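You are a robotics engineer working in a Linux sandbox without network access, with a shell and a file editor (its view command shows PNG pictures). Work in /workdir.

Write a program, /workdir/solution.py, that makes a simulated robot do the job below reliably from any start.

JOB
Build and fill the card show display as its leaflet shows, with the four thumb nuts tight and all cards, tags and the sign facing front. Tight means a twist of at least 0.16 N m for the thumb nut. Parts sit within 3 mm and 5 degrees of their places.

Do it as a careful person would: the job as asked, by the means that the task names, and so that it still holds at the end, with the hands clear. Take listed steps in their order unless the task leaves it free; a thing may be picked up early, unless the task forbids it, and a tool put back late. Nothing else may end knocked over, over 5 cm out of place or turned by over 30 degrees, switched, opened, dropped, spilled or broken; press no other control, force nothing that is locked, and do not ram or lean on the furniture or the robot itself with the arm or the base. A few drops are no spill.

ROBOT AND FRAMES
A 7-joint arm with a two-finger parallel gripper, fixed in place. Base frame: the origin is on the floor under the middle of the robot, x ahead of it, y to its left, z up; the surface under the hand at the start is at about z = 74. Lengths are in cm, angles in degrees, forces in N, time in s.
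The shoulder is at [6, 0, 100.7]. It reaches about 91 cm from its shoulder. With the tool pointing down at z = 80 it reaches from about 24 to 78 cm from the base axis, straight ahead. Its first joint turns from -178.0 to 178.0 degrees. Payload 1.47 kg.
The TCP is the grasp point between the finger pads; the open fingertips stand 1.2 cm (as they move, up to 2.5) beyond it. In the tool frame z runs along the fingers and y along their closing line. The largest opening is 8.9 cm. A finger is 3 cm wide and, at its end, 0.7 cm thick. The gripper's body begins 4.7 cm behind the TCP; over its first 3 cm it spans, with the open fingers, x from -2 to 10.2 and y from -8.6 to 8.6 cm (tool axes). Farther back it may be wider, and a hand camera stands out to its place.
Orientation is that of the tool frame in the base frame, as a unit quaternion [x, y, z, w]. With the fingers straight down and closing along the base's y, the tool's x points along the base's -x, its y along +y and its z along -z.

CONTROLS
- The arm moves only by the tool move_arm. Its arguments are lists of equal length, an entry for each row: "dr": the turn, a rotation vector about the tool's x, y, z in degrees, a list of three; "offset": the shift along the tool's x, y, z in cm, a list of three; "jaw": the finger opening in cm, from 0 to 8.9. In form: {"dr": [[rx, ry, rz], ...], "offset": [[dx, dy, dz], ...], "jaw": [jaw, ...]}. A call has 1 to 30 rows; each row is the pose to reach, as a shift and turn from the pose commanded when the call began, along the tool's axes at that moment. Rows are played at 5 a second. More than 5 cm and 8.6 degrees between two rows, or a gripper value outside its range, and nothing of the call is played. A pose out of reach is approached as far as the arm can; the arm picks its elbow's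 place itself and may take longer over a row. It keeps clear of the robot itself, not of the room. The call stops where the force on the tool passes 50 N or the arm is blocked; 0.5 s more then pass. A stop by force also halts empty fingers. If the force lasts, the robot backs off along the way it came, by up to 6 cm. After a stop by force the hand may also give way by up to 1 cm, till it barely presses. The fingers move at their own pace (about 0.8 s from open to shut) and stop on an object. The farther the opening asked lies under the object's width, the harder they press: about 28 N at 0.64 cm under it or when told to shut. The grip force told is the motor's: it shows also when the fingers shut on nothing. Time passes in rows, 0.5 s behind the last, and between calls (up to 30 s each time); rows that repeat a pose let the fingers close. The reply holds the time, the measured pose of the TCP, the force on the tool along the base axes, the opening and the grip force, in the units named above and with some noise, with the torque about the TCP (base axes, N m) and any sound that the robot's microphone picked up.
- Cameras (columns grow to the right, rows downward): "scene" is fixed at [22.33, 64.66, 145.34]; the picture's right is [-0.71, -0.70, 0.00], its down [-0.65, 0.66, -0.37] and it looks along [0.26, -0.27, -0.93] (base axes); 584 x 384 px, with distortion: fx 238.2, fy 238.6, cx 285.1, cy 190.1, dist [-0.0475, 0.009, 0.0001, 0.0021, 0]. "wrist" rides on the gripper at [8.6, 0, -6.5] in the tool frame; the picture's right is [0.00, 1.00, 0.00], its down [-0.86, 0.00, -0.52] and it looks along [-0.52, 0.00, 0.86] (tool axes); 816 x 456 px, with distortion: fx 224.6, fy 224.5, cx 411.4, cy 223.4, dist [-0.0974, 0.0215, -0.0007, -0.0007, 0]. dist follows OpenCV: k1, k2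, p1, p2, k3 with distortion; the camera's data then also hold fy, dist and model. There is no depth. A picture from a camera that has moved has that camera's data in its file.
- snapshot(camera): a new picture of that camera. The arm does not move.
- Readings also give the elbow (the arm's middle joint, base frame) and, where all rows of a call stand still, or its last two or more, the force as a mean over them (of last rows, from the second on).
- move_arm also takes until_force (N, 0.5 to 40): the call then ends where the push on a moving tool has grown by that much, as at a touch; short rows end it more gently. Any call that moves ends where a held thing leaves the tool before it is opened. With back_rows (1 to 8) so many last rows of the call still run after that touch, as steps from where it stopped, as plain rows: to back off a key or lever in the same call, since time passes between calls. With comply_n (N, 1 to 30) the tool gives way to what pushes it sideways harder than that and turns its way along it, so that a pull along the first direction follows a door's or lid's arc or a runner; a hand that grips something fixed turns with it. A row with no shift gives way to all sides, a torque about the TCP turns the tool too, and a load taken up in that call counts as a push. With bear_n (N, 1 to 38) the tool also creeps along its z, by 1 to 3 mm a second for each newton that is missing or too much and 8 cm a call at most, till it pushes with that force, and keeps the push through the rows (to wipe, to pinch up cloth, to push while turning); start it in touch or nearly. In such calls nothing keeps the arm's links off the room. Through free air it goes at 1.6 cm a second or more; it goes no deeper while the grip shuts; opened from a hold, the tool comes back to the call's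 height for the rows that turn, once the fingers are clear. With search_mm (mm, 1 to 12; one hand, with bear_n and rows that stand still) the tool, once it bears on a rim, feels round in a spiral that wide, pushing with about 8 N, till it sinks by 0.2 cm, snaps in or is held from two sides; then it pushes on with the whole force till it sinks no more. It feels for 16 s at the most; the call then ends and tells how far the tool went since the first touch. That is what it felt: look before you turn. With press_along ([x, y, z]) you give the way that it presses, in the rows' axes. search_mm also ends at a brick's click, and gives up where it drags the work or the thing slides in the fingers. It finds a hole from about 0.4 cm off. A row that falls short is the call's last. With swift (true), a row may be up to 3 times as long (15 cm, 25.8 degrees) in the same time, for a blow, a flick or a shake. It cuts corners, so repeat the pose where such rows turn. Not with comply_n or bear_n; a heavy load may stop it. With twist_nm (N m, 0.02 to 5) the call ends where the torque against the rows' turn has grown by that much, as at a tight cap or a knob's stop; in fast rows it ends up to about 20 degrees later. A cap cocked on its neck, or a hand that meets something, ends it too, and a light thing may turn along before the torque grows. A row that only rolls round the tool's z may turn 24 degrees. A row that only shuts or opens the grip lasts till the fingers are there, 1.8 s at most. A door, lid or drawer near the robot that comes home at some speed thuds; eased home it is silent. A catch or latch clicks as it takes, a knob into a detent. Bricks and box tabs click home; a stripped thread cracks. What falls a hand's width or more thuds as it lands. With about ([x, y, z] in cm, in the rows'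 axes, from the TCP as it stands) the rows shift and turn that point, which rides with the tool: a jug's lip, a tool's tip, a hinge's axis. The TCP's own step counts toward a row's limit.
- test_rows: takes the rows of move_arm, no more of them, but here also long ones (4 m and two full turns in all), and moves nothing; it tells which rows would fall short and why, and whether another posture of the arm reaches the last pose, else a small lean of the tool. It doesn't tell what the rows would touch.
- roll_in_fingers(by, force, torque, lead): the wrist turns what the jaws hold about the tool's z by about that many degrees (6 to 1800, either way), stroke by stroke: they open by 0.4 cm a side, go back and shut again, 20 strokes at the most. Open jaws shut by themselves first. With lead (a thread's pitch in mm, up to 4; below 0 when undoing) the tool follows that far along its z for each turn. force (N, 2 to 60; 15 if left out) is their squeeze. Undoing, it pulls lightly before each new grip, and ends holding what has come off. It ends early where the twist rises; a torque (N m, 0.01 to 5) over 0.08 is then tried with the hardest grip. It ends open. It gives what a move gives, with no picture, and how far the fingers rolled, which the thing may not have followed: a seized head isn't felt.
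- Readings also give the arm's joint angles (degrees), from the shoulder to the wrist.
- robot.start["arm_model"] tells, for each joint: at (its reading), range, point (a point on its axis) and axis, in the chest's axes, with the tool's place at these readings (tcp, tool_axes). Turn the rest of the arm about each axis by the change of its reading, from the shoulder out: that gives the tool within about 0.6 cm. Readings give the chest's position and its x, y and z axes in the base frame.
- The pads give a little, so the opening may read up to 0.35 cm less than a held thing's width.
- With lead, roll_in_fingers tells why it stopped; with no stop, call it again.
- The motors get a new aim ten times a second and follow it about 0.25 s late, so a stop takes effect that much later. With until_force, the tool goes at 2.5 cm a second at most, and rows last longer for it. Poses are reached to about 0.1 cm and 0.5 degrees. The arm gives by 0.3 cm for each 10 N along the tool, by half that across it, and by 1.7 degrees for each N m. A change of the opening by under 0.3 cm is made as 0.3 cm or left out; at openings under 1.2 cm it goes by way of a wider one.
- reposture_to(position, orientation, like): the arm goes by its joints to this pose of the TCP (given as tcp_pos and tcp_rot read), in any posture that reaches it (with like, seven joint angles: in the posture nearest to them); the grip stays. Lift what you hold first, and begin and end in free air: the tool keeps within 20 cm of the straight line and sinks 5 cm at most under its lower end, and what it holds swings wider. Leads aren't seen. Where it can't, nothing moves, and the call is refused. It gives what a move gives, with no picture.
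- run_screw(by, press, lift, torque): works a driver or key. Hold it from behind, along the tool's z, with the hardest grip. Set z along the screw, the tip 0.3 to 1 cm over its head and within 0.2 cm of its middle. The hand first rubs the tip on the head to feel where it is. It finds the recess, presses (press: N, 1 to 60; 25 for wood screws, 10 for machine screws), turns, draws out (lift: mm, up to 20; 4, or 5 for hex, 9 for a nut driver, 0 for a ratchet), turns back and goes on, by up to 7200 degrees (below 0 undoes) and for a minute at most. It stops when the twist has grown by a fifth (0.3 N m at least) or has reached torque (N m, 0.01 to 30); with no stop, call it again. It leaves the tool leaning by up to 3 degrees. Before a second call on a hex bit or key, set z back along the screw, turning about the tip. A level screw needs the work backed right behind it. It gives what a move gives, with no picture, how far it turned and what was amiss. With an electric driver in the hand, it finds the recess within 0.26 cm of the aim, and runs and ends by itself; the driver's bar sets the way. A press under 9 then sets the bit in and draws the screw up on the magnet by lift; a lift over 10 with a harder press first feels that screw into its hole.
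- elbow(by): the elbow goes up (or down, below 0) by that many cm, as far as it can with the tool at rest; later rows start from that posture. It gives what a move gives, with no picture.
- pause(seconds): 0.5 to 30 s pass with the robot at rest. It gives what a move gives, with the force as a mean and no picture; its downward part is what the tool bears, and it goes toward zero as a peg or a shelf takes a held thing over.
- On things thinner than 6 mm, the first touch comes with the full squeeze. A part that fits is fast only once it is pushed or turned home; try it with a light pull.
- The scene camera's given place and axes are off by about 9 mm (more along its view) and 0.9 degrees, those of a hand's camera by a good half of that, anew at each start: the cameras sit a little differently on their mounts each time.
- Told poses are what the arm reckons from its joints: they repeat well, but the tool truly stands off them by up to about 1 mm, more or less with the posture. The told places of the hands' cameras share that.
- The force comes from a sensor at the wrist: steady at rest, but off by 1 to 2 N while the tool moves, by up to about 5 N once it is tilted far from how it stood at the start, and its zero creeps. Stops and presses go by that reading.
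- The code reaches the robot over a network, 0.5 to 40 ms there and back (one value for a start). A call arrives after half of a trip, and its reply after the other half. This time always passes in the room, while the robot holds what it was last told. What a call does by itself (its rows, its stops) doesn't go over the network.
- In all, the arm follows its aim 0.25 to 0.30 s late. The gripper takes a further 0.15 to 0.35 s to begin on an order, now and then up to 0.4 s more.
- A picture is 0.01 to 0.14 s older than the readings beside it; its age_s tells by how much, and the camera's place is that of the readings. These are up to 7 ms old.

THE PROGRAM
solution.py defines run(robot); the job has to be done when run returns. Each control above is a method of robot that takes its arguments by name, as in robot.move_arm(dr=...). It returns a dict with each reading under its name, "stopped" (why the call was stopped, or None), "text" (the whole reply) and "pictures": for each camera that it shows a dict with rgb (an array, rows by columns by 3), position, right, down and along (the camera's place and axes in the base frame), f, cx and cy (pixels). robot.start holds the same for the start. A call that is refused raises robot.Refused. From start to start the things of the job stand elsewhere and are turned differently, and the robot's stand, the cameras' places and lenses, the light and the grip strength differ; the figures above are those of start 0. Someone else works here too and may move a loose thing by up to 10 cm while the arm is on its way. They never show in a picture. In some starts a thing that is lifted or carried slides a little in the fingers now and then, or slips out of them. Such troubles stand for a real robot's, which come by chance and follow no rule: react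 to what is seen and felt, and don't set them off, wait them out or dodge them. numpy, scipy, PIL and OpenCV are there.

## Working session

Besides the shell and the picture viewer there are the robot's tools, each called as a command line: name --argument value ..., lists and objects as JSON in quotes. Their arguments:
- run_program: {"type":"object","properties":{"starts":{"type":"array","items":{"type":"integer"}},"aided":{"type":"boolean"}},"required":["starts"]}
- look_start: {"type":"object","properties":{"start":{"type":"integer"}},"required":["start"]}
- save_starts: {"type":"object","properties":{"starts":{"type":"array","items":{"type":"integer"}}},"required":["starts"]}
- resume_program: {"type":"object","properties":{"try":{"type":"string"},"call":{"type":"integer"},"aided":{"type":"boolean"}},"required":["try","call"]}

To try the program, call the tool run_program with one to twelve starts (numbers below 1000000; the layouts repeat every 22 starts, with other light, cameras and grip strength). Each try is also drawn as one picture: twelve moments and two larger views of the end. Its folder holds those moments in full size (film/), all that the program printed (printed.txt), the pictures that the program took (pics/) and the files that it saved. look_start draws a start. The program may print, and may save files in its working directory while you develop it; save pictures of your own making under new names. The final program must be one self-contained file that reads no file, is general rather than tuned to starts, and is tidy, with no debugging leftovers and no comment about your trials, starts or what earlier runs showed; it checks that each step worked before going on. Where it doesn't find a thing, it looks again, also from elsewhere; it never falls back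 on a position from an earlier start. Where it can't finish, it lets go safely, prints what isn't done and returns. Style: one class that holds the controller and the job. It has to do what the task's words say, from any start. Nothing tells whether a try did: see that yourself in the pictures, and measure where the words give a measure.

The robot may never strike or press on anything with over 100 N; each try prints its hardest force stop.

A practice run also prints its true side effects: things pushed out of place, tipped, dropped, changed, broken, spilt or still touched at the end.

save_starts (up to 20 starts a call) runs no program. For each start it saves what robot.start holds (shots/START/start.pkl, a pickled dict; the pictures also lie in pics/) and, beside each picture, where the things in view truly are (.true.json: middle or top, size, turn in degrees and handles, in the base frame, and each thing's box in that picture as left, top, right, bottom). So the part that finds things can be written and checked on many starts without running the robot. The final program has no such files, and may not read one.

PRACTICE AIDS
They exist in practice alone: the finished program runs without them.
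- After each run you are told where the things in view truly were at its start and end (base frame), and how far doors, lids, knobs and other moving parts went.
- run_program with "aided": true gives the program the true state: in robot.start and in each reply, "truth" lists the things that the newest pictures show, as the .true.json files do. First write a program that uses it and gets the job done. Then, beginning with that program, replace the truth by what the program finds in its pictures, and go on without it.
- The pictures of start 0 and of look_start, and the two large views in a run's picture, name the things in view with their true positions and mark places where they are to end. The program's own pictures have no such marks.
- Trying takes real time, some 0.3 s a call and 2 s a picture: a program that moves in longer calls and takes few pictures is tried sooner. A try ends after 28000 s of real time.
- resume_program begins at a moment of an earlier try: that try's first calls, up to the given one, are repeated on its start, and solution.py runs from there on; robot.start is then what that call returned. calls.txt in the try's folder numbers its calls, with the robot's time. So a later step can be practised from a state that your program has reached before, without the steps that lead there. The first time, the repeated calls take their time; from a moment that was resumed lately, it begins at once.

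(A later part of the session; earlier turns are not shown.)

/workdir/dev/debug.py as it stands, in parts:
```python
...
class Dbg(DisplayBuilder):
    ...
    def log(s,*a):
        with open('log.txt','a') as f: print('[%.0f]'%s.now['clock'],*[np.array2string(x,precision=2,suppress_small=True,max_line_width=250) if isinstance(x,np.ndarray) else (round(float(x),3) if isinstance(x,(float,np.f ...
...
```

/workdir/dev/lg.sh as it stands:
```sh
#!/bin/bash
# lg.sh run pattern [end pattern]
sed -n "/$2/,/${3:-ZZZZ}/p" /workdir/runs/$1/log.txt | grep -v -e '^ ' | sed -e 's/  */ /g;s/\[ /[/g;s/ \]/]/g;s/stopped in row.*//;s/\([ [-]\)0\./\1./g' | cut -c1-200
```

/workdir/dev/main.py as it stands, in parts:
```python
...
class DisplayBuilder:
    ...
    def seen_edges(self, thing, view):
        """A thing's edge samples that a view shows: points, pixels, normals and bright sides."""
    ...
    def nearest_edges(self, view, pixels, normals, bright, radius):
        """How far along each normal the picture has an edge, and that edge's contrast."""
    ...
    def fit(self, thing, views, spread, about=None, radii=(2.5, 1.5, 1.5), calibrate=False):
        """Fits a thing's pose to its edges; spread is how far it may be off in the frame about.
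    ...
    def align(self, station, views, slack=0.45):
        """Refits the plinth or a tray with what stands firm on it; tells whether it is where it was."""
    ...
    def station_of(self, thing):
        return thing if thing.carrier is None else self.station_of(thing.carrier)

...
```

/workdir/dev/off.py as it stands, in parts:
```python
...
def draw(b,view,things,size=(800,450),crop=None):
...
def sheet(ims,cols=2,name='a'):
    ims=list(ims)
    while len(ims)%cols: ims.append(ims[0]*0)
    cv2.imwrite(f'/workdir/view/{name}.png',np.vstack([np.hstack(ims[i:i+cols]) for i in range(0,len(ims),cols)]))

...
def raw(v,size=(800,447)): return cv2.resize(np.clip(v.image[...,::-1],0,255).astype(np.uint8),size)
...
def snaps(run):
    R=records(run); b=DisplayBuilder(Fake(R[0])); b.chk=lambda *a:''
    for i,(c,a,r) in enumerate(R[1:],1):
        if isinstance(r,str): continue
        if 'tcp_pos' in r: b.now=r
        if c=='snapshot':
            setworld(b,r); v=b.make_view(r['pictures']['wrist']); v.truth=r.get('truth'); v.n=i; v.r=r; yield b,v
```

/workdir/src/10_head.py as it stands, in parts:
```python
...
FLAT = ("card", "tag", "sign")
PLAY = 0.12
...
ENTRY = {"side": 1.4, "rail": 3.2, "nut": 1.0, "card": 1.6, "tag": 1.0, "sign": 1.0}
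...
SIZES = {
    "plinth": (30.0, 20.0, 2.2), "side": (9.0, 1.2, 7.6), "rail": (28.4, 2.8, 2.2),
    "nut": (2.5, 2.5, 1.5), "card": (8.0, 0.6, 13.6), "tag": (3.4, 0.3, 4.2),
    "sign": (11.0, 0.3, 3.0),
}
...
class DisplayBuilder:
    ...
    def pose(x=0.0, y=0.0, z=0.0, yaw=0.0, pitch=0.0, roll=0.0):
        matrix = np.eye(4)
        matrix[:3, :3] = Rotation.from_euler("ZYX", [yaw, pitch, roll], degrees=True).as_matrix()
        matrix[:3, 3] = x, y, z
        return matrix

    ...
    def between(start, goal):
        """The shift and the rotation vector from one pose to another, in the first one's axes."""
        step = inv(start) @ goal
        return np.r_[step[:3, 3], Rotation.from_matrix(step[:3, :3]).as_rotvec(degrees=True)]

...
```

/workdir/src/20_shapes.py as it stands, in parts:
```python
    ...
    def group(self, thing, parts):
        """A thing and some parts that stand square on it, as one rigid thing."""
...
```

View /workdir/start0/pics/000_scene.png

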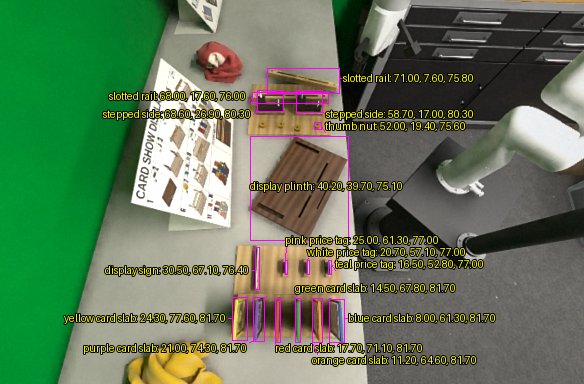

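```bash
cd /workdir && ls runs/ | tr '\n' ' '; ls runs/017_start107 | tr '\n' ' '; nproc; free -g | head -2; df -h . | tail -1; dev/lg.sh 017_start107 "STEP white" | head -150
```

```text
002_start1 004_start0 005_start0 006_start0 006_start1 006_start10 006_start2 006_start3 006_start4 006_start5 006_start6 006_start7 006_start8 006_start9 007_start0 007_start6 008_start0 009_start0 010_start0 011_start0 011_start2 011_start8 012_start0 012_start2 012_start8 012_start9 013_start0 014_start9 015_start100 015_start101 015_start102 015_start103 015_start104 015_start105 015_start106 015_start107 016_start100 016_start102 016_start103 016_start107 016_start108 016_start109 016_start110 016_start111 016_start112 016_start113 017_start100 017_start107 017_start109 017_start111 017_start112 calls.log calls.txt film film.png log.txt pics printed.txt rec.pkl solution.py state_blue_card.pkl state_explored.pkl state_green_card.pkl state_left_side.pkl state_lower_left_nut.pkl state_lower_rail.pkl state_lower_right_nut.pkl state_orange_card.pkl state_pink_tag.pkl state_purple_card.pkl state_red_card.pkl state_retry1.pkl state_retry2.pkl state_right_side.pkl state_sign.pkl state_teal_tag.pkl state_upper_left_nut.pkl state_upper_rail.pkl state_upper_right_nut.pkl state_white_tag.pkl state_yellow_card.pkl 2
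               total        used        free      shared  buff/cache   available
Mem:               3           0           3           0           0           3
/dev/vda        252G  6.6G   75G   9% /
[1067] STEP white tag
[1067] pick white tag [. -. 4.15] .0 1.9
[1073] align card tray .747 .78 [-.01 .01 -.06 .05 -.05 .02]
[1073] own .833
[1078] gripped .29 [-1.03 -.18 -.08] [.05 .03 .03] [-. .03 . .04 .2 -.12] [-79. -18.3 116.9 139.8 28.8 35.2 106.]
[1081] lifted .29 [-.1 -.1 -.4] [.03 -.03 .] T:0.0 .0 .1 tilt 0
[1086] align plinth .906 .621 [.07 .07 -.01 -.06 -.13 -.15]
[1088] held T:-.0 -.0 .0 tilt 0
[1088] align plinth .893 .679 [.02 -.06 .04 -.1 -.05 .03]
[1095] rim -.042
[1102] tap (0.0, .0) [.03 -.02] -.521
[1104] home [.03 -.02 -.05 .09 .13 -.08] [-.6 -.1 .9] [.02 -.06 .01]
[1121] nudge -5.157 [.01 -.01 -.01] T:-.0 -.2 -.0 tilt 5 !!
[1124] nudge 1.856 [.04 -.02 -.02] T:0.0 .1 -.0 tilt 2
[1130] align plinth .884 .722 [.02 . -.01 -.09 -.04 -.08]
[1130] stance white tag .636 -.009 [. -.01 -. -.01 . -.18] T:-.0 -.1 .0 tilt 4 !!
[1130] SAVED white_tag call 307
[1130] STEP pink tag
[1130] pick pink tag [. -. 4.15] .0 1.9
[1135] align card tray .77 .813 [-.04 -. -.04 .01 -.07 .08]
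[1135] own 1.0
[1141] gripped .29 [-.58 -.23 -.05] [.08 -.03 .] [-.05 -. -.01 -.34 -.23 -.05] [-15.2 22.5 46.5 129.1 -26.2 38.2 141.]
[1144] lifted .29 [-.1 -.5 -.4] [.09 -.03 .01] T:0.1 .1 .1 tilt 0
[1149] align plinth .872 .639 [-.03 -. -.03 .08 -.12 .12]
[1152] held T:0.0 .0 .1 tilt 0
[1152] align plinth .896 .556 [-.03 .01 -. .11 -.16 .]
[1152] update lower rail .974 1.0 [.04 .01 .02 -. -. -.08]
[1159] rim -.036
[1167] tap (0.0, .0) [-. -.06] -.098
[1173] tap (0.12, .0) [.12 -.01] -.078
[1181] tap (-.12, .0) [-.11 -.02] .012
[1189] tap (0.0, .1) [-.07 .18] .002
[1196] tap (0.0, -.1) [-.01 -.14] -.608
[1198] home [-.04 -.05 . -.06 -.09 .01] [-.4 -.6 .4] [.12 -.05 .02]
[1215] nudge -5.157 [.03 .04 .04] T:0.0 -.1 .0 tilt 4 !!
[1219] nudge 1.856 [.03 .01 -.02] T:-.0 .1 .0 tilt 3 !!
[1224] align plinth .869 .527 [.01 -.06 -.03 .1 -.09 .02]
[1224] stance pink tag .774 .205 [. .02 .01 -2.59 -. .18] T:-.1 .2 .1 tilt 3 !!
[1224] SAVED pink_tag call 361
[1224] STEP teal tag
[1224] pick teal tag [. -. 4.15] .0 1.9
[1229] align card tray .767 .812 [.06 .05 -.02 .02 -.13 -.05]
[1229] own .955
[1234] gripped .29 [-.22 -.75 -.17] [.11 -.01 .01] [.04 .05 -.03 -.02 .2 -.09] [-52.5 -7.9 96.2 149.9 15.2 30.4 121.5]
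[1237] lifted .29 [. -.8 -.2] [.13 -.01 .01] T:0.0 .1 .0 tilt 0
[1244] align plinth .827 .641 [-.01 .07 -.01 .19 .09 -.05]
[1246] held T:0.0 -.0 .0 tilt 0
[1246] align plinth .91 .643 [-.02 -. -.01 .22 -.08 .04]
[1246] update upper rail .974 1.0 [.05 -.02 . -. . .19]
[1253] rim -.028
[1260] tap (0.0, .0) [. -.01] -.567
[1262] home [-.04 -.01 .02 .15 .18 -.08] [. -1.2 -.1] [.18 -.02 .02]
[1278] nudge -5.157 [. -.05 -.] T:0.0 -.1 -.0 tilt 6 !!
[1282] nudge 1.856 [.05 .02 -.04] T:-.0 .2 -.0 tilt 3 !!
[1287] align plinth .877 .629 [-.01 -.02 .03 .3 -.06 .03]
[1287] stance teal tag .923 .259 [.01 .01 -.03 -3.46 .03 .27] T:-.0 .2 -.1 tilt 3 !!
[1287] SAVED teal_tag call 394
[1287] STEP sign
[1287] pick None [. -. 3.95] .0 1.9
[1293] align card tray .773 .812 [-.07 -.03 -.02 -.03 -. .03]
[1293] own 1.0
[1300] gripped .29 [. -.65 -.08] [.11 .02 .01] [.06 -.01 -.07 -.21 -.08 -.06] [-4. 30.6 33. 112.9 -23.7 43.4 133.9]
[1303] lifted .29 [. -1. -.7] [.16 -.02 .01] T:0.1 .0 -.0 tilt 0
[1308] align plinth .814 .645 [-.01 .04 .03 -.06 .02 -.06]
[1311] held T:0.0 .1 .1 tilt 0
[1311] align plinth .865 .926 [.01 -.03 .08 -.06 -. .02]
[1318] rim -.188
[1326] tap (0.0, .0) [.01 .] -.101
[1334] tap (0.12, .0) [.08 .05] -.521
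[1336] home [.07 .02 -. .07 .03 .11] [.2 -.8 1.2] [.1 .04 .02]
[1354] nudge -5.157 [-.05 -.04 .02] T:0.1 -.1 -.1 tilt 5 !!
[1357] nudge 1.856 [-.05 .01 -.01] T:0.0 .1 -.1 tilt 3 !!
[1362] align plinth .841 .62 [.06 -.01 .04 -.03 .07 -.05]
[1362] stance sign .886 .141 [.04 . -.07 -2.68 .09 -.09] T:-.0 .1 -.0 tilt 3 !!
[1362] SAVED sign call 438
[1362] STEP blue card
[1362] pick blue card [-.6 . 12.82] -10.0 3.4
[1368] align card tray .785 .823 [.08 .02 .04 .14 -.06 .07]
[1368] own .946
[1374] gripped .64 [-.13 -.65 -.29] [.1 -.02 .01] [-.05 -.06 .02 .13 .09 -.09] [-.1 19.5 60. 117.5 -24.4 63.9 -16.4]
[1377] lifted .64 [. -.7 -1.2] [.1 -.02 .01] T:0.0 -.0 -.1 tilt 0
[1385] align plinth .864 .793 [-.03 .02 .02 .05 .01 .02]
[1389] held T:-.0 .0 .0 tilt 0
[1389] align plinth .881 .841 [-.03 -.02 .01 .01 .04 .01]
[1395] rim -.017
[1401] tap (0.0, .0) [-.04 .02] -.129
[1410] tap (0.12, .0) [.16 .02] -.53
[1414] home [.13 -.06 .01 -.21 -.11 .03] [-.6 -.7 .3] [.11 -.05 .]
[1425] nudge -3.223 [.03 .05 .02] T:0.1 -.4 -.0 tilt 4 !!
[1429] nudge 1.16 [-.04 -.02 .04] T:0.1 .2 -.0 tilt 1
[1434] align plinth .853 .832 [.03 .01 .01 .09 .02 .02]
[1434] stance blue card .872 .765 [.02 -.07 -. -3.52 .11 -.15] T:0.1 .4 .0 tilt 4 !!
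[1441] nudge -3.223 [.01 .02 -.02] T:0.1 -.4 .0 tilt 4 !!
[1445] nudge 1.16 [-.02 .01 -.02] T:0.0 .2 .0 tilt 2
[1450] align plinth .851 .838 [. .01 -.01 .06 .03 .01]
[1450] stance blue card .898 .349 [.05 -.01 -.1 -1.53 .27 -.27] T:0.0 .2 .0 tilt 2
[1450] SAVED blue_card call 485
[1450] STEP red card
[1450] pick red card [-. . 12.97] -.0 3.4
[1455] align card tray .794 .868 [-.03 -.04 -.01 .02 .11 -.03]
[1455] own .797
[1461] gripped .64 [-.15 -.89 .44] [.16 -.01 .02] [-.04 -.03 . .02 .21 -.1] [6.9 24.5 38.4 105.8 -18. 55.7 -36.]
[1464] lifted .64 [.2 -1.4 -.4] [.2 .03 .01] T:-.1 .1 .1 tilt 0
[1471] align plinth .83 .735 [-.03 -.04 .01 .13 -.03 -.06]
[1475] held T:-.1 .1 .0 tilt 0
[1475] align plinth .792 .689 [. -.04 .02 .06 .04 -.09]
[1482] rim -.018
[1487] tap (0.0, .0) [. .03] -.119
[1494] tap (0.12, .0) [.01 .01] -.529
[1497] home [.17 -.01 .01 -.18 -.36 .03] [-.2 -1. .7] [.18 . .01]
[1506] SAVED retry1 call 513
[1506] RETRY the fingers met something []
[1511] align plinth .827 .769 [-.02 .02 .02 .13 .03 .]
[1511] stance red card .873 -.952 [.12 .07 -.06 4.33 .29 -.15] T:0.1 -.4 -.0 tilt 4 !!
[1516] nudge -3.223 [-.01 -.04 -.01] T:0.1 -.4 -.0 tilt 4 !!
[1520] nudge 1.16 [.01 -.03 .01] T:0.2 .2 -.0 tilt 1
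[1524] align plinth .814 .745 [. . .02 .16 .03 .03]
[1524] stance red card .986 .037 [.04 -.02 -. -.22 .2 -.17] T:0.2 .1 -.0 tilt 0
[1524] SAVED red_card call 527
[1524] STEP green card
[1524] pick green card [-.6 . 12.82] -10.0 3.4
[1530] align card tray .806 .843 [.03 .01 -. -.02 -.06 .02]
[1530] own .811
[1536] gripped .64 [-.45 -.63 .18] [.13 -.09 .02] [-.03 -.04 -. .05 -. -.08] [15.2 24.6 37.2 104. -22.7 66. -27.2]
[1539] lifted .64 [-.4 -.7 -.8] [.11 -.07 .01] T:0.0 .0 .0 tilt 0
[1546] align plinth .778 .701 [.04 .01 -.02 .15 .04 .15]
[1552] held T:-.0 .1 .1 tilt 0
[1552] align plinth .798 .782 [. .01 -.04 .15 -.03 -.05]
[1552] update lower rail .919 .571 [-.04 -.01 -.01 . . .01]
[1559] rim .042
[1567] tap (0.0, .0) [-.04 -.07] -.147
[1568] home [-.01 .02 1.46 .02 -.11 .19] [-1. -.7 .] [.12 -.06 -.01]
[1576] tap (0.12, .0) [.19 -.04] -.585
[1579] home [.06 .01 .01 -.09 -.11 .18] [-.6 -.8 .2] [.14 -.09 -.01]
[1591] nudge -3.223 [-. .01 .] T:-.0 -.4 .1 tilt 4 !!
[1595] nudge 1.16 [.02 -.02 -.02] T:0.1 .2 .1 tilt 1
[1600] align plinth .791 .774 [.04 -. -.05 .03 -.03 -.]
[1600] stance green card .919 .011 [. -. .03 -.06 .17 -.24] T:-.0 .1 .1 tilt 0
[1600] SAVED green_card call 567
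[1600] STEP yellow card
[1600] pick yellow card [-. . 12.97] -.0 3.4
[1606] align card tray .872 .868 [-.05 -.01 .01 .08 .15 -.05]
[1606] own .897
[1614] gripped .64 [-.33 -1.01 .17] [.18 -.03 .01] [.03 .02 -.04 .16 -.07 -.14] [14.9 36.4 27.2 84.7 -17.7 63.1 -43.5]
[1617] lifted .64 [-.3 -.9 -.9] [.14 -.05 .01] T:0.1 .1 -.0 tilt 0
[1624] align plinth .779 .723 [-.09 -. -.04 -. -.12 -.13]
[1630] held T:0.0 .1 -.0 tilt 0
[1630] align plinth .79 .789 [-.01 -.01 .01 .09 -.03 .09]
[1630] update lower rail .959 .909 [-.03 . . -. .01 .05]
[1637] rim .02
```

```bash
cd /workdir && for r in 017_start107 017_start109 017_start112; do echo == $r; dev/lg.sh $r "STEP white" | grep -e nudge -e stance -e RETRY -e TILTS -e END | sed -e 's/nudge.*\] T/n T/' | cut -c1-130 | tail -n +$([ $r = 017_start107 ] && echo 28 || echo 1); done
```

```text
== 017_start107
[1662] n T:0.0 .2 .0 tilt 1
[1666] stance yellow card .959 -.006 [.07 .01 -.07 .07 .28 .15] T:-.0 .1 .1 tilt 0
[1727] n T:-.0 -.4 .0 tilt 4 !!
[1731] n T:0.1 .2 .0 tilt 1
[1736] stance orange card .851 -.01 [-.01 -.01 -.04 .01 .18 -.28] T:0.0 .0 .0 tilt 0
[1795] RETRY the fingers met something []
[1800] stance purple card .514 .203 [-.04 -.11 . -1.31 -.1 .55] T:-.0 .6 -.0 tilt 4 !!
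[1800] TILTS dis3 pur4 whi4
[1804] stance white tag .0 .0 [. . -. -. -. -.] T:0.1 -.0 -.0 tilt 4 !!
[1816] stance white tag .875 -.259 [.04 .04 .08 4.04 .03 .02] T:0.1 -.1 .0 tilt 4 !!
[1820] stance pink tag .0 .0 [. . . . -. -.] T:0.0 .1 .1 tilt 0
[1832] stance pink tag .906 .006 [-.09 .01 .07 .03 -.03 .02] T:0.0 .1 .0 tilt 0
[1838] stance teal tag .0 .0 [. . . . -. -.] T:-.0 .1 -.0 tilt 0
[1850] stance teal tag .945 -.008 [-.08 .02 .01 .42 -.03 .1] T:-.0 .1 -.0 tilt 0
[1855] stance sign .929 .161 [.03 .01 -.06 -2.91 .06 .19] T:0.0 .1 -.0 tilt 3 !!
[1859] stance blue card .905 -.003 [.01 -.07 -. -.28 .18 -.19] T:0.0 .0 -.0 tilt 0
[1862] stance red card .919 .022 [.01 -.05 .05 -.3 .11 -.18] T:0.1 .1 -.0 tilt 0
[1865] stance green card .811 .033 [.01 -.01 -.04 -.19 .18 -.07] T:0.0 .1 .1 tilt 0
[1868] stance yellow card .959 .029 [.01 . -.06 -.11 .18 .13] T:-.1 .1 .1 tilt 0
[1872] stance orange card .878 .001 [.02 -.05 -.07 -.2 .17 -.2] T:-.0 .1 .0 tilt 0
[1875] stance purple card .611 .189 [-.04 -.1 . -1.21 -.11 .24] T:-.0 .6 -.0 tilt 4 !!
[1880] END dis3 pur4 whi4
== 017_start109
[1184] n T:-.1 -.2 -.0 tilt 6 !!
[1188] n T:-.1 -.0 -.0 tilt 1
[1193] stance white tag 1.0 .019 [-. .04 -. .35 .01 -.07] T:-.1 -.1 -.0 tilt 0
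[1258] n T:0.0 -.3 .0 tilt 6 !!
[1262] n T:0.1 -.0 .0 tilt 4 !!
[1267] stance pink tag .422 -.455 [.06 .1 .07 7.55 -.01 -.51] T:0.0 -.0 -.0 tilt 4 !!
[1272] n T:0.1 -.2 -.0 tilt 4 !!
[1276] n T:0.0 -.0 -.0 tilt 3 !!
[1281] stance pink tag .767 .225 [-. -.01 .05 -3.14 -.01 .09] T:0.0 -.0 .0 tilt 3 !!
[1337] n T:-.1 -.2 -.0 tilt 5 !!
[1340] n T:-.1 -.0 -.0 tilt 2
[1345] stance teal tag .833 -.295 [.02 .04 -.07 4.6 .03 -.45] T:-.1 -.2 -.0 tilt 4 !!
[1350] n T:-.1 -.3 -.0 tilt 5 !!
[1354] n T:-.1 .0 -.0 tilt 3 !!
[1359] stance teal tag .81 .228 [-.06 .01 -.04 -2.93 -.02 .02] T:-.1 .1 -.0 tilt 3 !!
[1420] n T:-.0 -.1 -.1 tilt 5 !!
[1424] n T:-.1 -.1 -.1 tilt 2
[1429] stance sign .868 .13 [-.04 .03 -.06 -1.97 .01 .22] T:-.1 -.1 -.1 tilt 3 !!
[1487] RETRY the fingers met something []
[1492] stance blue card .795 -.973 [.03 .05 . 4.31 .16 -.27] T:-.1 -.6 -.0 tilt 4 !!
[1497] n T:-.1 -.6 -.0 tilt 4 !!
[1501] n T:-.1 .0 -.0 tilt 2
[1506] stance blue card .797 .393 [-.02 -.03 .03 -1.76 .01 -.14] T:-.1 .0 -.0 tilt 2
[1562] n T:-.1 -.5 .0 tilt 4 !!
[1565] n T:-.1 .0 .0 tilt 1
[1570] stance red card .851 -.0 [-.07 -.04 .11 -.15 -.11 -.28] T:-.1 -.1 -.0 tilt 0
[1627] n T:-.2 -.5 -.0 tilt 4 !!
[1631] n T:-.1 .1 -.0 tilt 2
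[1636] stance green card .785 .381 [-. .01 .03 -1.57 .07 -.02] T:-.1 .0 .0 tilt 2
[1696] n T:-.1 -.6 -.0 tilt 4 !!
[1700] n T:-.1 .1 -.0 tilt 1
[1705] stance yellow card .743 -.029 [-.02 -.05 -.02 -.07 .09 .29] T:-.1 -.1 -.0 tilt 0
[1777] n T:-.2 -.5 -.1 tilt 4 !!
[1780] n T:-.1 .2 -.1 tilt 2
[1786] stance orange card .81 .423 [-.04 -.01 -.04 -1.84 . .03] T:-.1 .2 -.0 tilt 2
[1843] n T:-.0 -.4 -.1 tilt 3 !!
[1847] n T:0.0 .1 -.1 tilt 2
[1852] stance purple card .848 .389 [-.03 -. -.03 -1.66 .04 -.34] T:-.0 .1 -.1 tilt 2
[1852] TILTS dis2 pur2 ora2
[1856] stance white tag .0 -.0 [-. -. . . . .] T:-.1 -.1 .0 tilt 0
[1868] stance white tag .95 .054 [-.05 -.01 .15 -.82 -.02 -.09] T:-.1 -.1 .0 tilt 0
[1872] stance pink tag .0 .0 [-. . -. -. . -.] T:-.1 -.1 .0 tilt 0
[1884] stance pink tag .949 .01 [-.04 -.01 . -.29 -.02 .02] T:-.1 -.1 .0 tilt 0
[1890] stance teal tag .0 -.0 [. -. -. . . .] T:-.2 -.1 -.0 tilt 0
[1902] stance teal tag .885 -.005 [-.1 .02 -.01 .28 -.02 .12] T:-.2 -.1 .0 tilt 0
[1907] stance sign .966 .164 [.01 .02 -.06 -2.85 .04 .42] T:-.1 -.1 -.0 tilt 2
[1910] stance blue card .77 .014 [.03 -.04 -.04 -.23 .18 .49] T:-.1 -.0 -.0 tilt 0
[1914] stance red card .851 -.006 [-.07 -.05 .06 -.17 -.11 .18] T:-.0 -.1 .0 tilt 0
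[1917] stance green card .824 .036 [-.02 -.05 . -.35 .03 -.17] T:-.2 -.1 .0 tilt 0
[1920] stance yellow card .73 .017 [-.02 -.01 -. -.1 .08 -.16] T:-.1 -.1 .0 tilt 0
[1924] stance orange card .886 .447 [-.05 .01 -.01 -1.83 -.02 -.13] T:-.1 .2 -.0 tilt 2
[1927] stance purple card .734 .394 [-.04 .01 -.1 -1.62 .12 -.4] T:-.1 .1 -.1 tilt 2
[1932] END dis2 pur2 ora2
== 017_start112
[1168] n T:0.1 -.1 -.0 tilt 6 !!
[1171] n T:0.1 .2 -.0 tilt 0
[1176] stance white tag .738 .08 [.03 .02 .03 -.78 .04 -.1] T:0.1 .1 -.0 tilt 0
[1237] n T:0.0 -.1 -.0 tilt 6 !!
[1241] n T:0.0 .1 -.0 tilt 1
[1246] stance pink tag .833 .047 [.02 .04 .01 -.06 .04 -.52] T:0.0 .1 .0 tilt 0
[1307] n T:0.0 -.1 -.0 tilt 6 !!
[1310] n T:0.0 .1 -.0 tilt 0
[1315] stance teal tag .643 -.007 [.02 -.03 .01 -.32 .04 .22] T:0.0 .1 -.0 tilt 0
[1375] n T:0.1 -.0 -.0 tilt 6 !!
[1378] n T:0.0 .1 -.0 tilt 0
[1384] stance sign .929 .052 [.01 -.02 -.01 -1.34 -.04 -.] T:0.0 .1 -.0 tilt 0
[1438] RETRY the fingers met something []
[1443] stance blue card .871 .972 [.02 -.04 .06 -4.25 .14 -.15] T:-.0 .6 .0 tilt 4 !!
[1450] n T:0.0 -.4 .0 tilt 4 !!
[1454] n T:0.0 .2 .0 tilt 1
[1459] stance blue card .878 .076 [-.02 .01 .03 -.28 .12 -.29] T:-.0 .1 -.0 tilt 0
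[1515] n T:-.1 -.4 .0 tilt 4 !!
[1519] n T:-.0 .2 .0 tilt 1
[1524] stance red card .969 .471 [.04 -.01 -.06 -2.02 .22 -.17] T:-.0 .3 .1 tilt 2
[1699] n T:-.0 -.5 .1 tilt 4 !!
[1702] n T:0.0 .2 .1 tilt 1
[1707] stance green card .914 .501 [.05 -.01 -.07 -2.15 .24 -.21] T:-.0 .3 .1 tilt 2
[1714] n T:-.0 -.4 .1 tilt 4 !!
[1718] n T:0.1 .2 .1 tilt 1
[1722] stance green card .986 .035 [-.01 -. .08 -.16 .13 .06] T:-.1 .1 .1 tilt 0
[1794] n T:-.0 -.4 .1 tilt 4 !!
[1798] n T:-.0 .2 .1 tilt 1
[1803] stance yellow card .973 .016 [.03 -.02 .03 -.14 .15 -.03] T:0.0 .1 .1 tilt 0
[1862] n T:0.0 -.3 .0 tilt 3 !!
[1866] n T:0.0 .3 .0 tilt 2
[1871] stance orange card .878 .462 [.09 -.04 -.01 -2.11 .27 -.27] T:0.0 .3 .0 tilt 2
[1928] n T:0.0 -.4 .1 tilt 4 !!
[1932] n T:0.1 .2 .1 tilt 1
[1937] stance purple card .919 -.035 [-.04 .02 .14 .22 .02 -.26] T:0.0 .0 .1 tilt 0
[1937] TILTS red2 ora2
[1941] stance white tag .0 .0 [. . -. -. . -.] T:-.0 5.8 4.4 tilt 0 !!
[1952] stance white tag .974 .055 [.01 -.01 .06 -.9 .01 -.07] T:0.0 .1 .0 tilt 0
[1957] stance pink tag .0 -.0 [. -. -. -. . .] T:0.0 .1 .1 tilt 0
[1968] stance pink tag .857 .001 [-.08 -. .1 -.07 -.03 -.17] T:-.0 .1 .0 tilt 0
[1974] stance teal tag .0 -.0 [-. -. . -. . -.] T:0.0 .1 .1 tilt 0
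[1985] stance teal tag .87 .036 [.01 -. .04 -.55 .02 .01] T:0.0 .1 .0 tilt 0
[1991] stance sign 1.0 .045 [.06 -. -.03 -.92 .05 -.09] T:0.1 .1 -.1 tilt 0
[1994] stance blue card .838 .083 [-.01 . .14 -.35 .12 -.01] T:-.0 .1 -.0 tilt 0
[1998] stance red card .923 .416 [.01 -.03 -.1 -1.88 .08 -.05] T:-.1 .3 .0 tilt 2
[2001] stance green card .838 .01 [-.05 -.01 .03 -.08 .07 -.39] T:-.1 .0 .0 tilt 0
[2004] stance yellow card .946 -.021 [-.03 -.02 -.01 .02 .03 -.1] T:-.1 .1 .2 tilt 0
[2008] stance orange card .922 .456 [.05 -.01 .01 -1.96 .25 -.04] T:0.0 .3 .0 tilt 2
[2011] stance purple card .892 -.024 [-.05 .01 .12 .14 .05 -.38] T:0.0 .0 .1 tilt 0
[2016] END red2 ora2
```

```bash
cd /workdir && cat > dev/s1.py <<'E'
from off import *
run='017_start107'; ims=[]
for b,v in snaps(run):
    t=v.r['clock']
    for name,tt in (('white tag',1130),('purple card',1800)):
        if abs(t-tt)<1.2:
            p=b.named[name]; print(name,t,v.n)
            im=draw(b,v,[p]); ims.append(im)
            ims.append(raw(v,(800,450)))
sheet(ims)
E
cd dev && python3 s1.py
```

```text
Traceback (most recent call last):
  File "/workdir/dev/s1.py", line 4, in <module>
    t=v.r['clock']
      ~~~^^^^^^^^^
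KeyError: 'clock'
```

View /workdir/view/a.png

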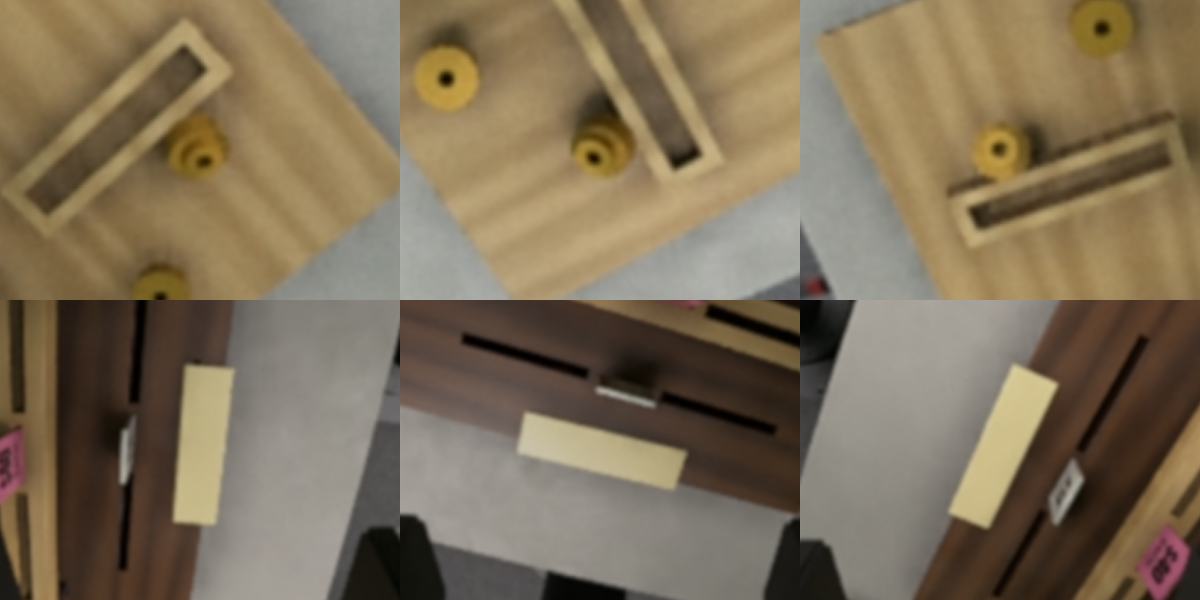

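```bash
cd /workdir/dev && sed -i "s/t=v.r\['clock'\]/t=b.now['clock']/" s1.py && python3 s1.py
```

```text
white tag 1129.8 307
purple card 1800.2 673
```

View /workdir/view/a.png

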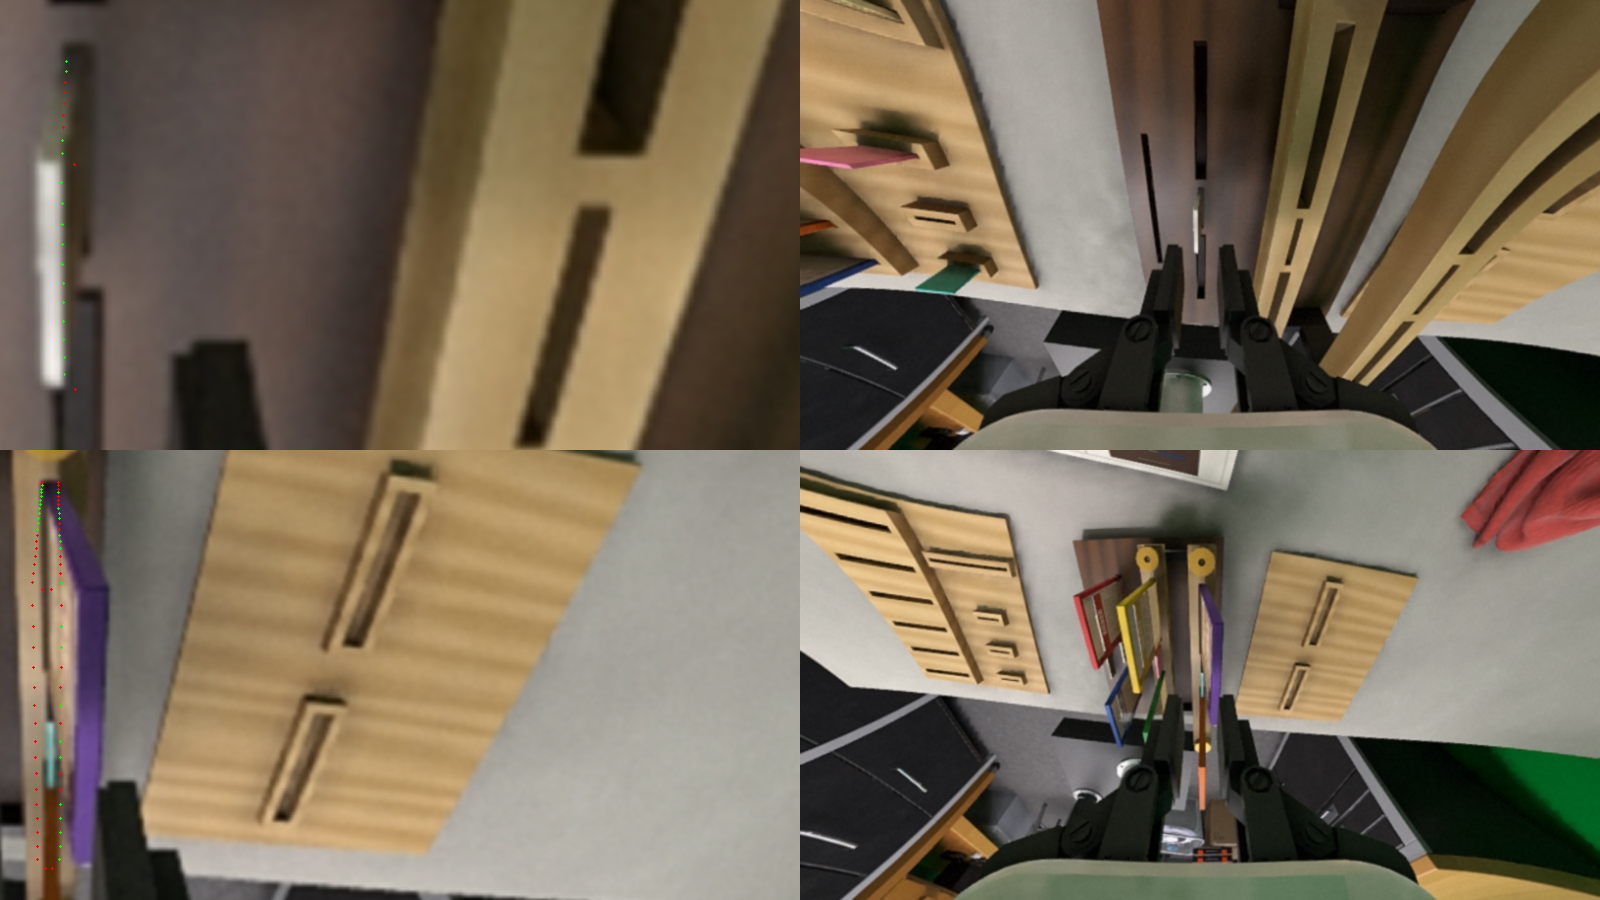

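```bash
cd /workdir && cat > dev/s2.py <<'E'
from off import *
import re,glob
def stance_cases(run):
    L=[l for l in open(f'/workdir/runs/{run}/log.txt') if ' stance ' in l]
    T={}
    for l in L:
        m=re.match(r'\[(\d+)\]\s+stance (.*?) ([-\d.]+) ([-\d.]+) .*T:(\S+) (\S+) (\S+) tilt (\d+)',l)
        if m and m.group(2).split()[-1] in FLAT: T[int(m.group(1))]=(m.group(2),float(m.group(3)),float(m.group(4)),float(m.group(6)),int(m.group(8)))
    prev=None
    for b,v in snaps(run):
        t=round(b.now['clock'])
        for tt in (t,t+1):
            if tt in T:
                c=T.pop(tt); two=abs(b.between(b.named[c[0]].pose,v.tool)[1])>3
                yield b,([prev,v] if two else [v]),c
                break
        prev=v
def strength(b,thing,views):
    f,n=0,0
    for view in views:
        P,uv,nn,br=b.seen_edges(thing,view)
        if len(P):
            o,c=b.nearest_edges(view,uv,nn,br,1.5)
            f+=((abs(o)<.8)*np.minimum(1,c/40)).sum(); n+=len(P)
    return f/max(n,20)
def stance(b,part,views):
    b.log=lambda *a:None
    b.align(b.station_of(part),views,.3)
    pivot=part.pose@b.pose(z=ENTRY[part.kind]/2); R=[]
    lim=np.degrees(PLAY/ENTRY[part.kind])
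    for lean in np.linspace(-1,1,13)*lim:
        probe=b.probe(part); probe.pose=pivot@b.pose(roll=lean)@inv(pivot)@part.pose
        s=b.fit(probe,views,(0.1,0.05,0.15,1.0,0.3,0.5),pivot)
        R.append((s,strength(b,probe,views),b.between(part.pose,probe.pose@b.pose(z=SIZES[part.kind][2]))[1]))
    return np.array(R)
if __name__=='__main__':
  for run in ('017_start107','017_start109','017_start112'):
    for b,views,c in stance_cases(run):
        if c[1]==0: continue
        p=b.named[c[0]]; R=stance(b,p,views); a=R[R[:,0].argmax()]; d=R[R[:,1].argmax()]
        far=R[abs(R[:,2]-d[2])>.12]; sec=far[far[:,1].argmax()] if len(far) else d*0
        h=SIZES[p.kind][2]; tt=np.tan(np.radians(c[4]))*(h-ENTRY[p.kind]/2)
        print(run[-3:],c[0][:6].ljust(6),len(views),'old %.2f %5.2f'%c[1:3],'| sup %.2f %5.2f'%(a[0],a[2]),'| str %.2f %5.2f (2nd %.2f)'%(d[1],d[2],sec[1]),'| true %.2f'%tt,c[3],'!' if abs(abs(d[2])-tt)>.15 else '')
E
cd dev && time python3 s2.py
```

```text
107 white  1 old 0.64 -0.01 | sup 0.83 -0.31 | str 0.73 -0.31 (2nd 0.72) | true 0.26 -0.1 
107 pink t 1 old 0.77  0.20 | sup 0.86  0.24 | str 0.68 -0.09 (2nd 0.64) | true 0.19 0.2 
107 teal t 1 old 0.92  0.26 | sup 0.92  0.26 | str 0.88 -0.05 (2nd 0.76) | true 0.19 0.2 
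107 sign   1 old 0.89  0.14 | sup 1.00  0.14 | str 0.94  0.14 (2nd 0.70) | true 0.13 0.1 
107 blue c 1 old 0.87  0.77 | sup 0.87  0.76 | str 0.61  0.76 (2nd 0.41) | true 0.90 0.4 
107 blue c 1 old 0.90  0.35 | sup 0.95  0.37 | str 0.63  0.37 (2nd 0.54) | true 0.45 0.2 
107 red ca 1 old 0.87 -0.95 | sup 0.89 -0.97 | str 0.71 -0.97 (2nd 0.45) | true 0.90 -0.4 
107 red ca 1 old 0.99  0.04 | sup 1.00  0.04 | str 0.73  0.04 (2nd 0.29) | true 0.00 0.1 
107 green  1 old 0.92  0.01 | sup 0.92  0.01 | str 0.88  0.01 (2nd 0.33) | true 0.00 0.1 
107 yellow 1 old 0.96 -0.01 | sup 0.99 -0.00 | str 0.82 -0.00 (2nd 0.36) | true 0.00 0.1 
107 orange 1 old 0.85 -0.01 | sup 0.89 -0.01 | str 0.79 -0.01 (2nd 0.33) | true 0.00 0.0 
107 purple 1 old 0.51  0.20 | sup 0.76  0.95 | str 0.55  0.95 (2nd 0.53) | true 0.90 0.6 
107 white  1 old 0.88 -0.26 | sup 1.00 -0.29 | str 1.00 -0.29 (2nd 0.14) | true 0.26 -0.1 
107 pink t 1 old 0.91  0.01 | sup 1.00 -0.01 | str 0.89 -0.02 (2nd 0.54) | true 0.00 0.1 
107 teal t 1 old 0.94 -0.01 | sup 1.00 -0.03 | str 0.90 -0.03 (2nd 0.82) | true 0.00 0.1 
107 sign   1 old 0.93  0.16 | sup 0.96  0.16 | str 0.96  0.16 (2nd 0.86) | true 0.13 0.1 
107 blue c 1 old 0.91 -0.00 | sup 0.91 -0.00 | str 0.77 -0.00 (2nd 0.32) | true 0.00 0.0 
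107 red ca 1 old 0.92  0.02 | sup 0.92  0.02 | str 0.71  0.02 (2nd 0.29) | true 0.00 0.1 
107 green  1 old 0.81  0.03 | sup 0.82  0.03 | str 0.68  0.03 (2nd 0.46) | true 0.00 0.1 
107 yellow 1 old 0.96  0.03 | sup 0.96  0.03 | str 0.88  0.03 (2nd 0.34) | true 0.00 0.1 
107 orange 1 old 0.88  0.00 | sup 0.89  0.00 | str 0.71  0.00 (2nd 0.33) | true 0.00 0.1 
107 purple 1 old 0.61  0.19 | sup 0.77  0.96 | str 0.57 -0.29 (2nd 0.55) | true 0.90 0.6 !
109 white  1 old 1.00  0.02 | sup 1.00  0.03 | str 0.93  0.02 (2nd 0.40) | true 0.00 -0.1 
109 pink t 1 old 0.42 -0.46 | sup 0.84  0.21 | str 0.81 -0.13 (2nd 0.53) | true 0.26 -0.0 
109 pink t 1 old 0.77  0.23 | sup 0.88  0.21 | str 0.68 -0.15 (2nd 0.58) | true 0.19 -0.0 
109 teal t 1 old 0.83 -0.29 | sup 0.88 -0.30 | str 0.71 -0.30 (2nd 0.49) | true 0.26 -0.2 
109 teal t 1 old 0.81  0.23 | sup 0.83  0.23 | str 0.62  0.23 (2nd 0.60) | true 0.19 0.1 
109 sign   1 old 0.87  0.13 | sup 0.94  0.13 | str 0.81  0.13 (2nd 0.64) | true 0.13 -0.1 
109 blue c 1 old 0.80 -0.97 | sup 0.82 -0.97 | str 0.67 -0.97 (2nd 0.33) | true 0.90 -0.6 
109 blue c 1 old 0.80  0.39 | sup 0.80  0.40 | str 0.56  0.39 (2nd 0.28) | true 0.45 0.0 
109 red ca 1 old 0.85 -0.00 | sup 0.88 -0.00 | str 0.51 -0.00 (2nd 0.19) | true 0.00 -0.1 
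109 green  1 old 0.79  0.38 | sup 0.81  0.39 | str 0.40  0.41 (2nd 0.26) | true 0.45 0.0 
109 yellow 1 old 0.74 -0.03 | sup 0.87  0.01 | str 0.64  0.01 (2nd 0.32) | true 0.00 -0.1 
109 orange 1 old 0.81  0.42 | sup 0.85  0.41 | str 0.49  0.44 (2nd 0.26) | true 0.45 0.2 
109 purple 1 old 0.85  0.39 | sup 0.86  0.39 | str 0.56  0.39 (2nd 0.44) | true 0.45 0.1 
109 white  1 old 0.95  0.05 | sup 1.00  0.12 | str 1.00  0.10 (2nd 0.62) | true 0.00 -0.1 
109 pink t 1 old 0.95  0.01 | sup 1.00  0.01 | str 0.78 -0.01 (2nd 0.52) | true 0.00 -0.1 
109 teal t 1 old 0.89 -0.01 | sup 1.00  0.02 | str 0.65 -0.01 (2nd 0.42) | true 0.00 -0.1 
109 sign   1 old 0.97  0.16 | sup 1.00  0.17 | str 1.00  0.17 (2nd 0.65) | true 0.09 -0.1 
109 blue c 1 old 0.77  0.01 | sup 0.95  0.08 | str 0.63  0.01 (2nd 0.33) | true 0.00 -0.0 
109 red ca 1 old 0.85 -0.01 | sup 0.92  0.01 | str 0.51  0.01 (2nd 0.19) | true 0.00 -0.1 
109 green  1 old 0.82  0.04 | sup 0.82  0.03 | str 0.57  0.03 (2nd 0.25) | true 0.00 -0.1 
109 yellow 1 old 0.73  0.02 | sup 0.74  0.02 | str 0.50  0.02 (2nd 0.31) | true 0.00 -0.1 
109 orange 1 old 0.89  0.45 | sup 0.89  0.45 | str 0.60  0.45 (2nd 0.38) | true 0.45 0.2 
109 purple 1 old 0.73  0.39 | sup 0.76  0.40 | str 0.47  0.40 (2nd 0.42) | true 0.45 0.1 
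112 white  1 old 0.74  0.08 | sup 0.91  0.08 | str 0.84  0.08 (2nd 0.66) | true 0.00 0.1 
112 pink t 1 old 0.83  0.05 | sup 0.95  0.13 | str 0.83  0.06 (2nd 0.57) | true 0.00 0.1 
112 teal t 1 old 0.64 -0.01 | sup 0.86  0.14 | str 0.65  0.14 (2nd 0.60) | true 0.00 0.1 
112 sign   1 old 0.93  0.05 | sup 0.96  0.06 | str 0.82  0.06 (2nd 0.40) | true 0.00 0.1 
112 blue c 1 old 0.87  0.97 | sup 0.87  0.97 | str 0.72  0.97 (2nd 0.41) | true 0.90 0.6 
112 blue c 1 old 0.88  0.08 | sup 0.91  0.08 | str 0.78  0.08 (2nd 0.32) | true 0.00 0.1 
112 red ca 1 old 0.97  0.47 | sup 0.97  0.47 | str 0.62  0.48 (2nd 0.39) | true 0.45 0.3 
112 green  1 old 0.91  0.50 | sup 0.93  0.49 | str 0.74  0.49 (2nd 0.41) | true 0.45 0.3 
112 green  1 old 0.99  0.04 | sup 0.99  0.03 | str 0.96  0.03 (2nd 0.41) | true 0.00 0.1 
112 yellow 1 old 0.97  0.02 | sup 0.97  0.05 | str 0.73  0.02 (2nd 0.36) | true 0.00 0.1 
112 orange 1 old 0.88  0.46 | sup 0.88  0.46 | str 0.82  0.46 (2nd 0.44) | true 0.45 0.3 
112 purple 1 old 0.92 -0.04 | sup 0.95 -0.04 | str 0.91 -0.04 (2nd 0.38) | true 0.00 0.0 
112 white  1 old 0.97  0.06 | sup 0.69  0.13 | str 0.84  0.10 (2nd 0.60) | true 0.00 0.1 
112 pink t 1 old 0.86  0.00 | sup 0.75  0.10 | str 0.56  0.10 (2nd 0.47) | true 0.00 0.1 
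112 teal t 1 old 0.87  0.04 | sup 1.00  0.03 | str 0.73  0.02 (2nd 0.42) | true 0.00 0.1 
112 sign   1 old 1.00  0.04 | sup 1.00  0.04 | str 1.00  0.04 (2nd 0.74) | true 0.00 0.1 
112 blue c 1 old 0.84  0.08 | sup 0.85  0.08 | str 0.72  0.08 (2nd 0.34) | true 0.00 0.1 
112 red ca 1 old 0.92  0.42 | sup 0.95  0.41 | str 0.57  0.41 (2nd 0.37) | true 0.45 0.3 
112 green  1 old 0.84  0.01 | sup 0.86  0.01 | str 0.86  0.01 (2nd 0.41) | true 0.00 0.0 
112 yellow 1 old 0.95 -0.02 | sup 0.95 -0.02 | str 0.58 -0.02 (2nd 0.32) | true 0.00 0.1 
112 orange 1 old 0.92  0.46 | sup 0.92  0.46 | str 0.82  0.46 (2nd 0.46) | true 0.45 0.3 
112 purple 1 old 0.89 -0.02 | sup 0.91 -0.03 | str 0.79 -0.03 (2nd 0.37) | true 0.00 0.0 
real	0m14.148s
user	0m13.861s
sys	0m0.440s
```

```bash
cd /workdir && cat dev/drops.py; for p in 011 012 015 016 017; do python3 dev/drops.py $p; done 2>&1 | cut -c1-220
```

```text
from off import *
import glob
for d in sorted(glob.glob('/workdir/runs/%s*'%sys.argv[1])):
    run=os.path.basename(d)
    if 'slipped' not in open(d+'/log.txt').read(): continue
    R=records(run); g=None; prev=None
    for i,x in enumerate(R[1:],1):
        r=x[2]
        if isinstance(r,str) or 'tcp_pos' not in r: continue
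        if not r.get('held'): g=r
        elif 'left the tool' in (r['stopped'] or '') or r['gripper_width']<.1:
            D=np.array(r['tcp_pos'])-g['tcp_pos']; print(run,i,r['held'][0],'dt %.1f'%(r['clock']-g['clock']),'up %.1f side %.1f'%(D[2],norm(D[:2])),len(x[1]['offset']),r['stopped'][:60] if r['stopped'] else None)
015_start100 542 card dt 5.1 up 12.2 side 0.7 18 stopped in row 5: the held thing left the tool; the commande
015_start101 531 card dt 5.3 up 15.9 side 0.1 26 stopped in row 7: the held thing left the tool; the commande
015_start102 84 side dt 4.5 up 9.3 side 1.2 22 stopped in row 5: the held thing left the tool; the commande
016_start102 102 rail dt 3.7 up 12.1 side 0.1 21 stopped in row 5: the held thing left the tool; the commande
016_start102 192 nut dt 3.8 up 13.3 side 0.1 24 stopped in row 6: the held thing left the tool; the commande
016_start102 242 nut dt 4.0 up 14.6 side 0.0 28 stopped in row 6: the held thing left the tool; the commande
016_start110 294 tag dt 4.2 up 12.6 side 0.1 21 stopped in row 5: the held thing left the tool; the commande
016_start111 456 rail dt 4.8 up 18.8 side 2.5 25 stopped in row 10: the held thing left the tool; the command
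016_start111 935 sign dt 3.0 up 3.0 side 0.7 3 stopped in row 3: the held thing left the tool; the commande
016_start111 1011 sign dt 3.1 up 3.0 side 0.7 3 stopped in row 3: the held thing left the tool; the commande
016_start112 646 card dt 3.4 up 3.1 side 0.7 3 stopped in row 3: the held thing left the tool; the commande
```

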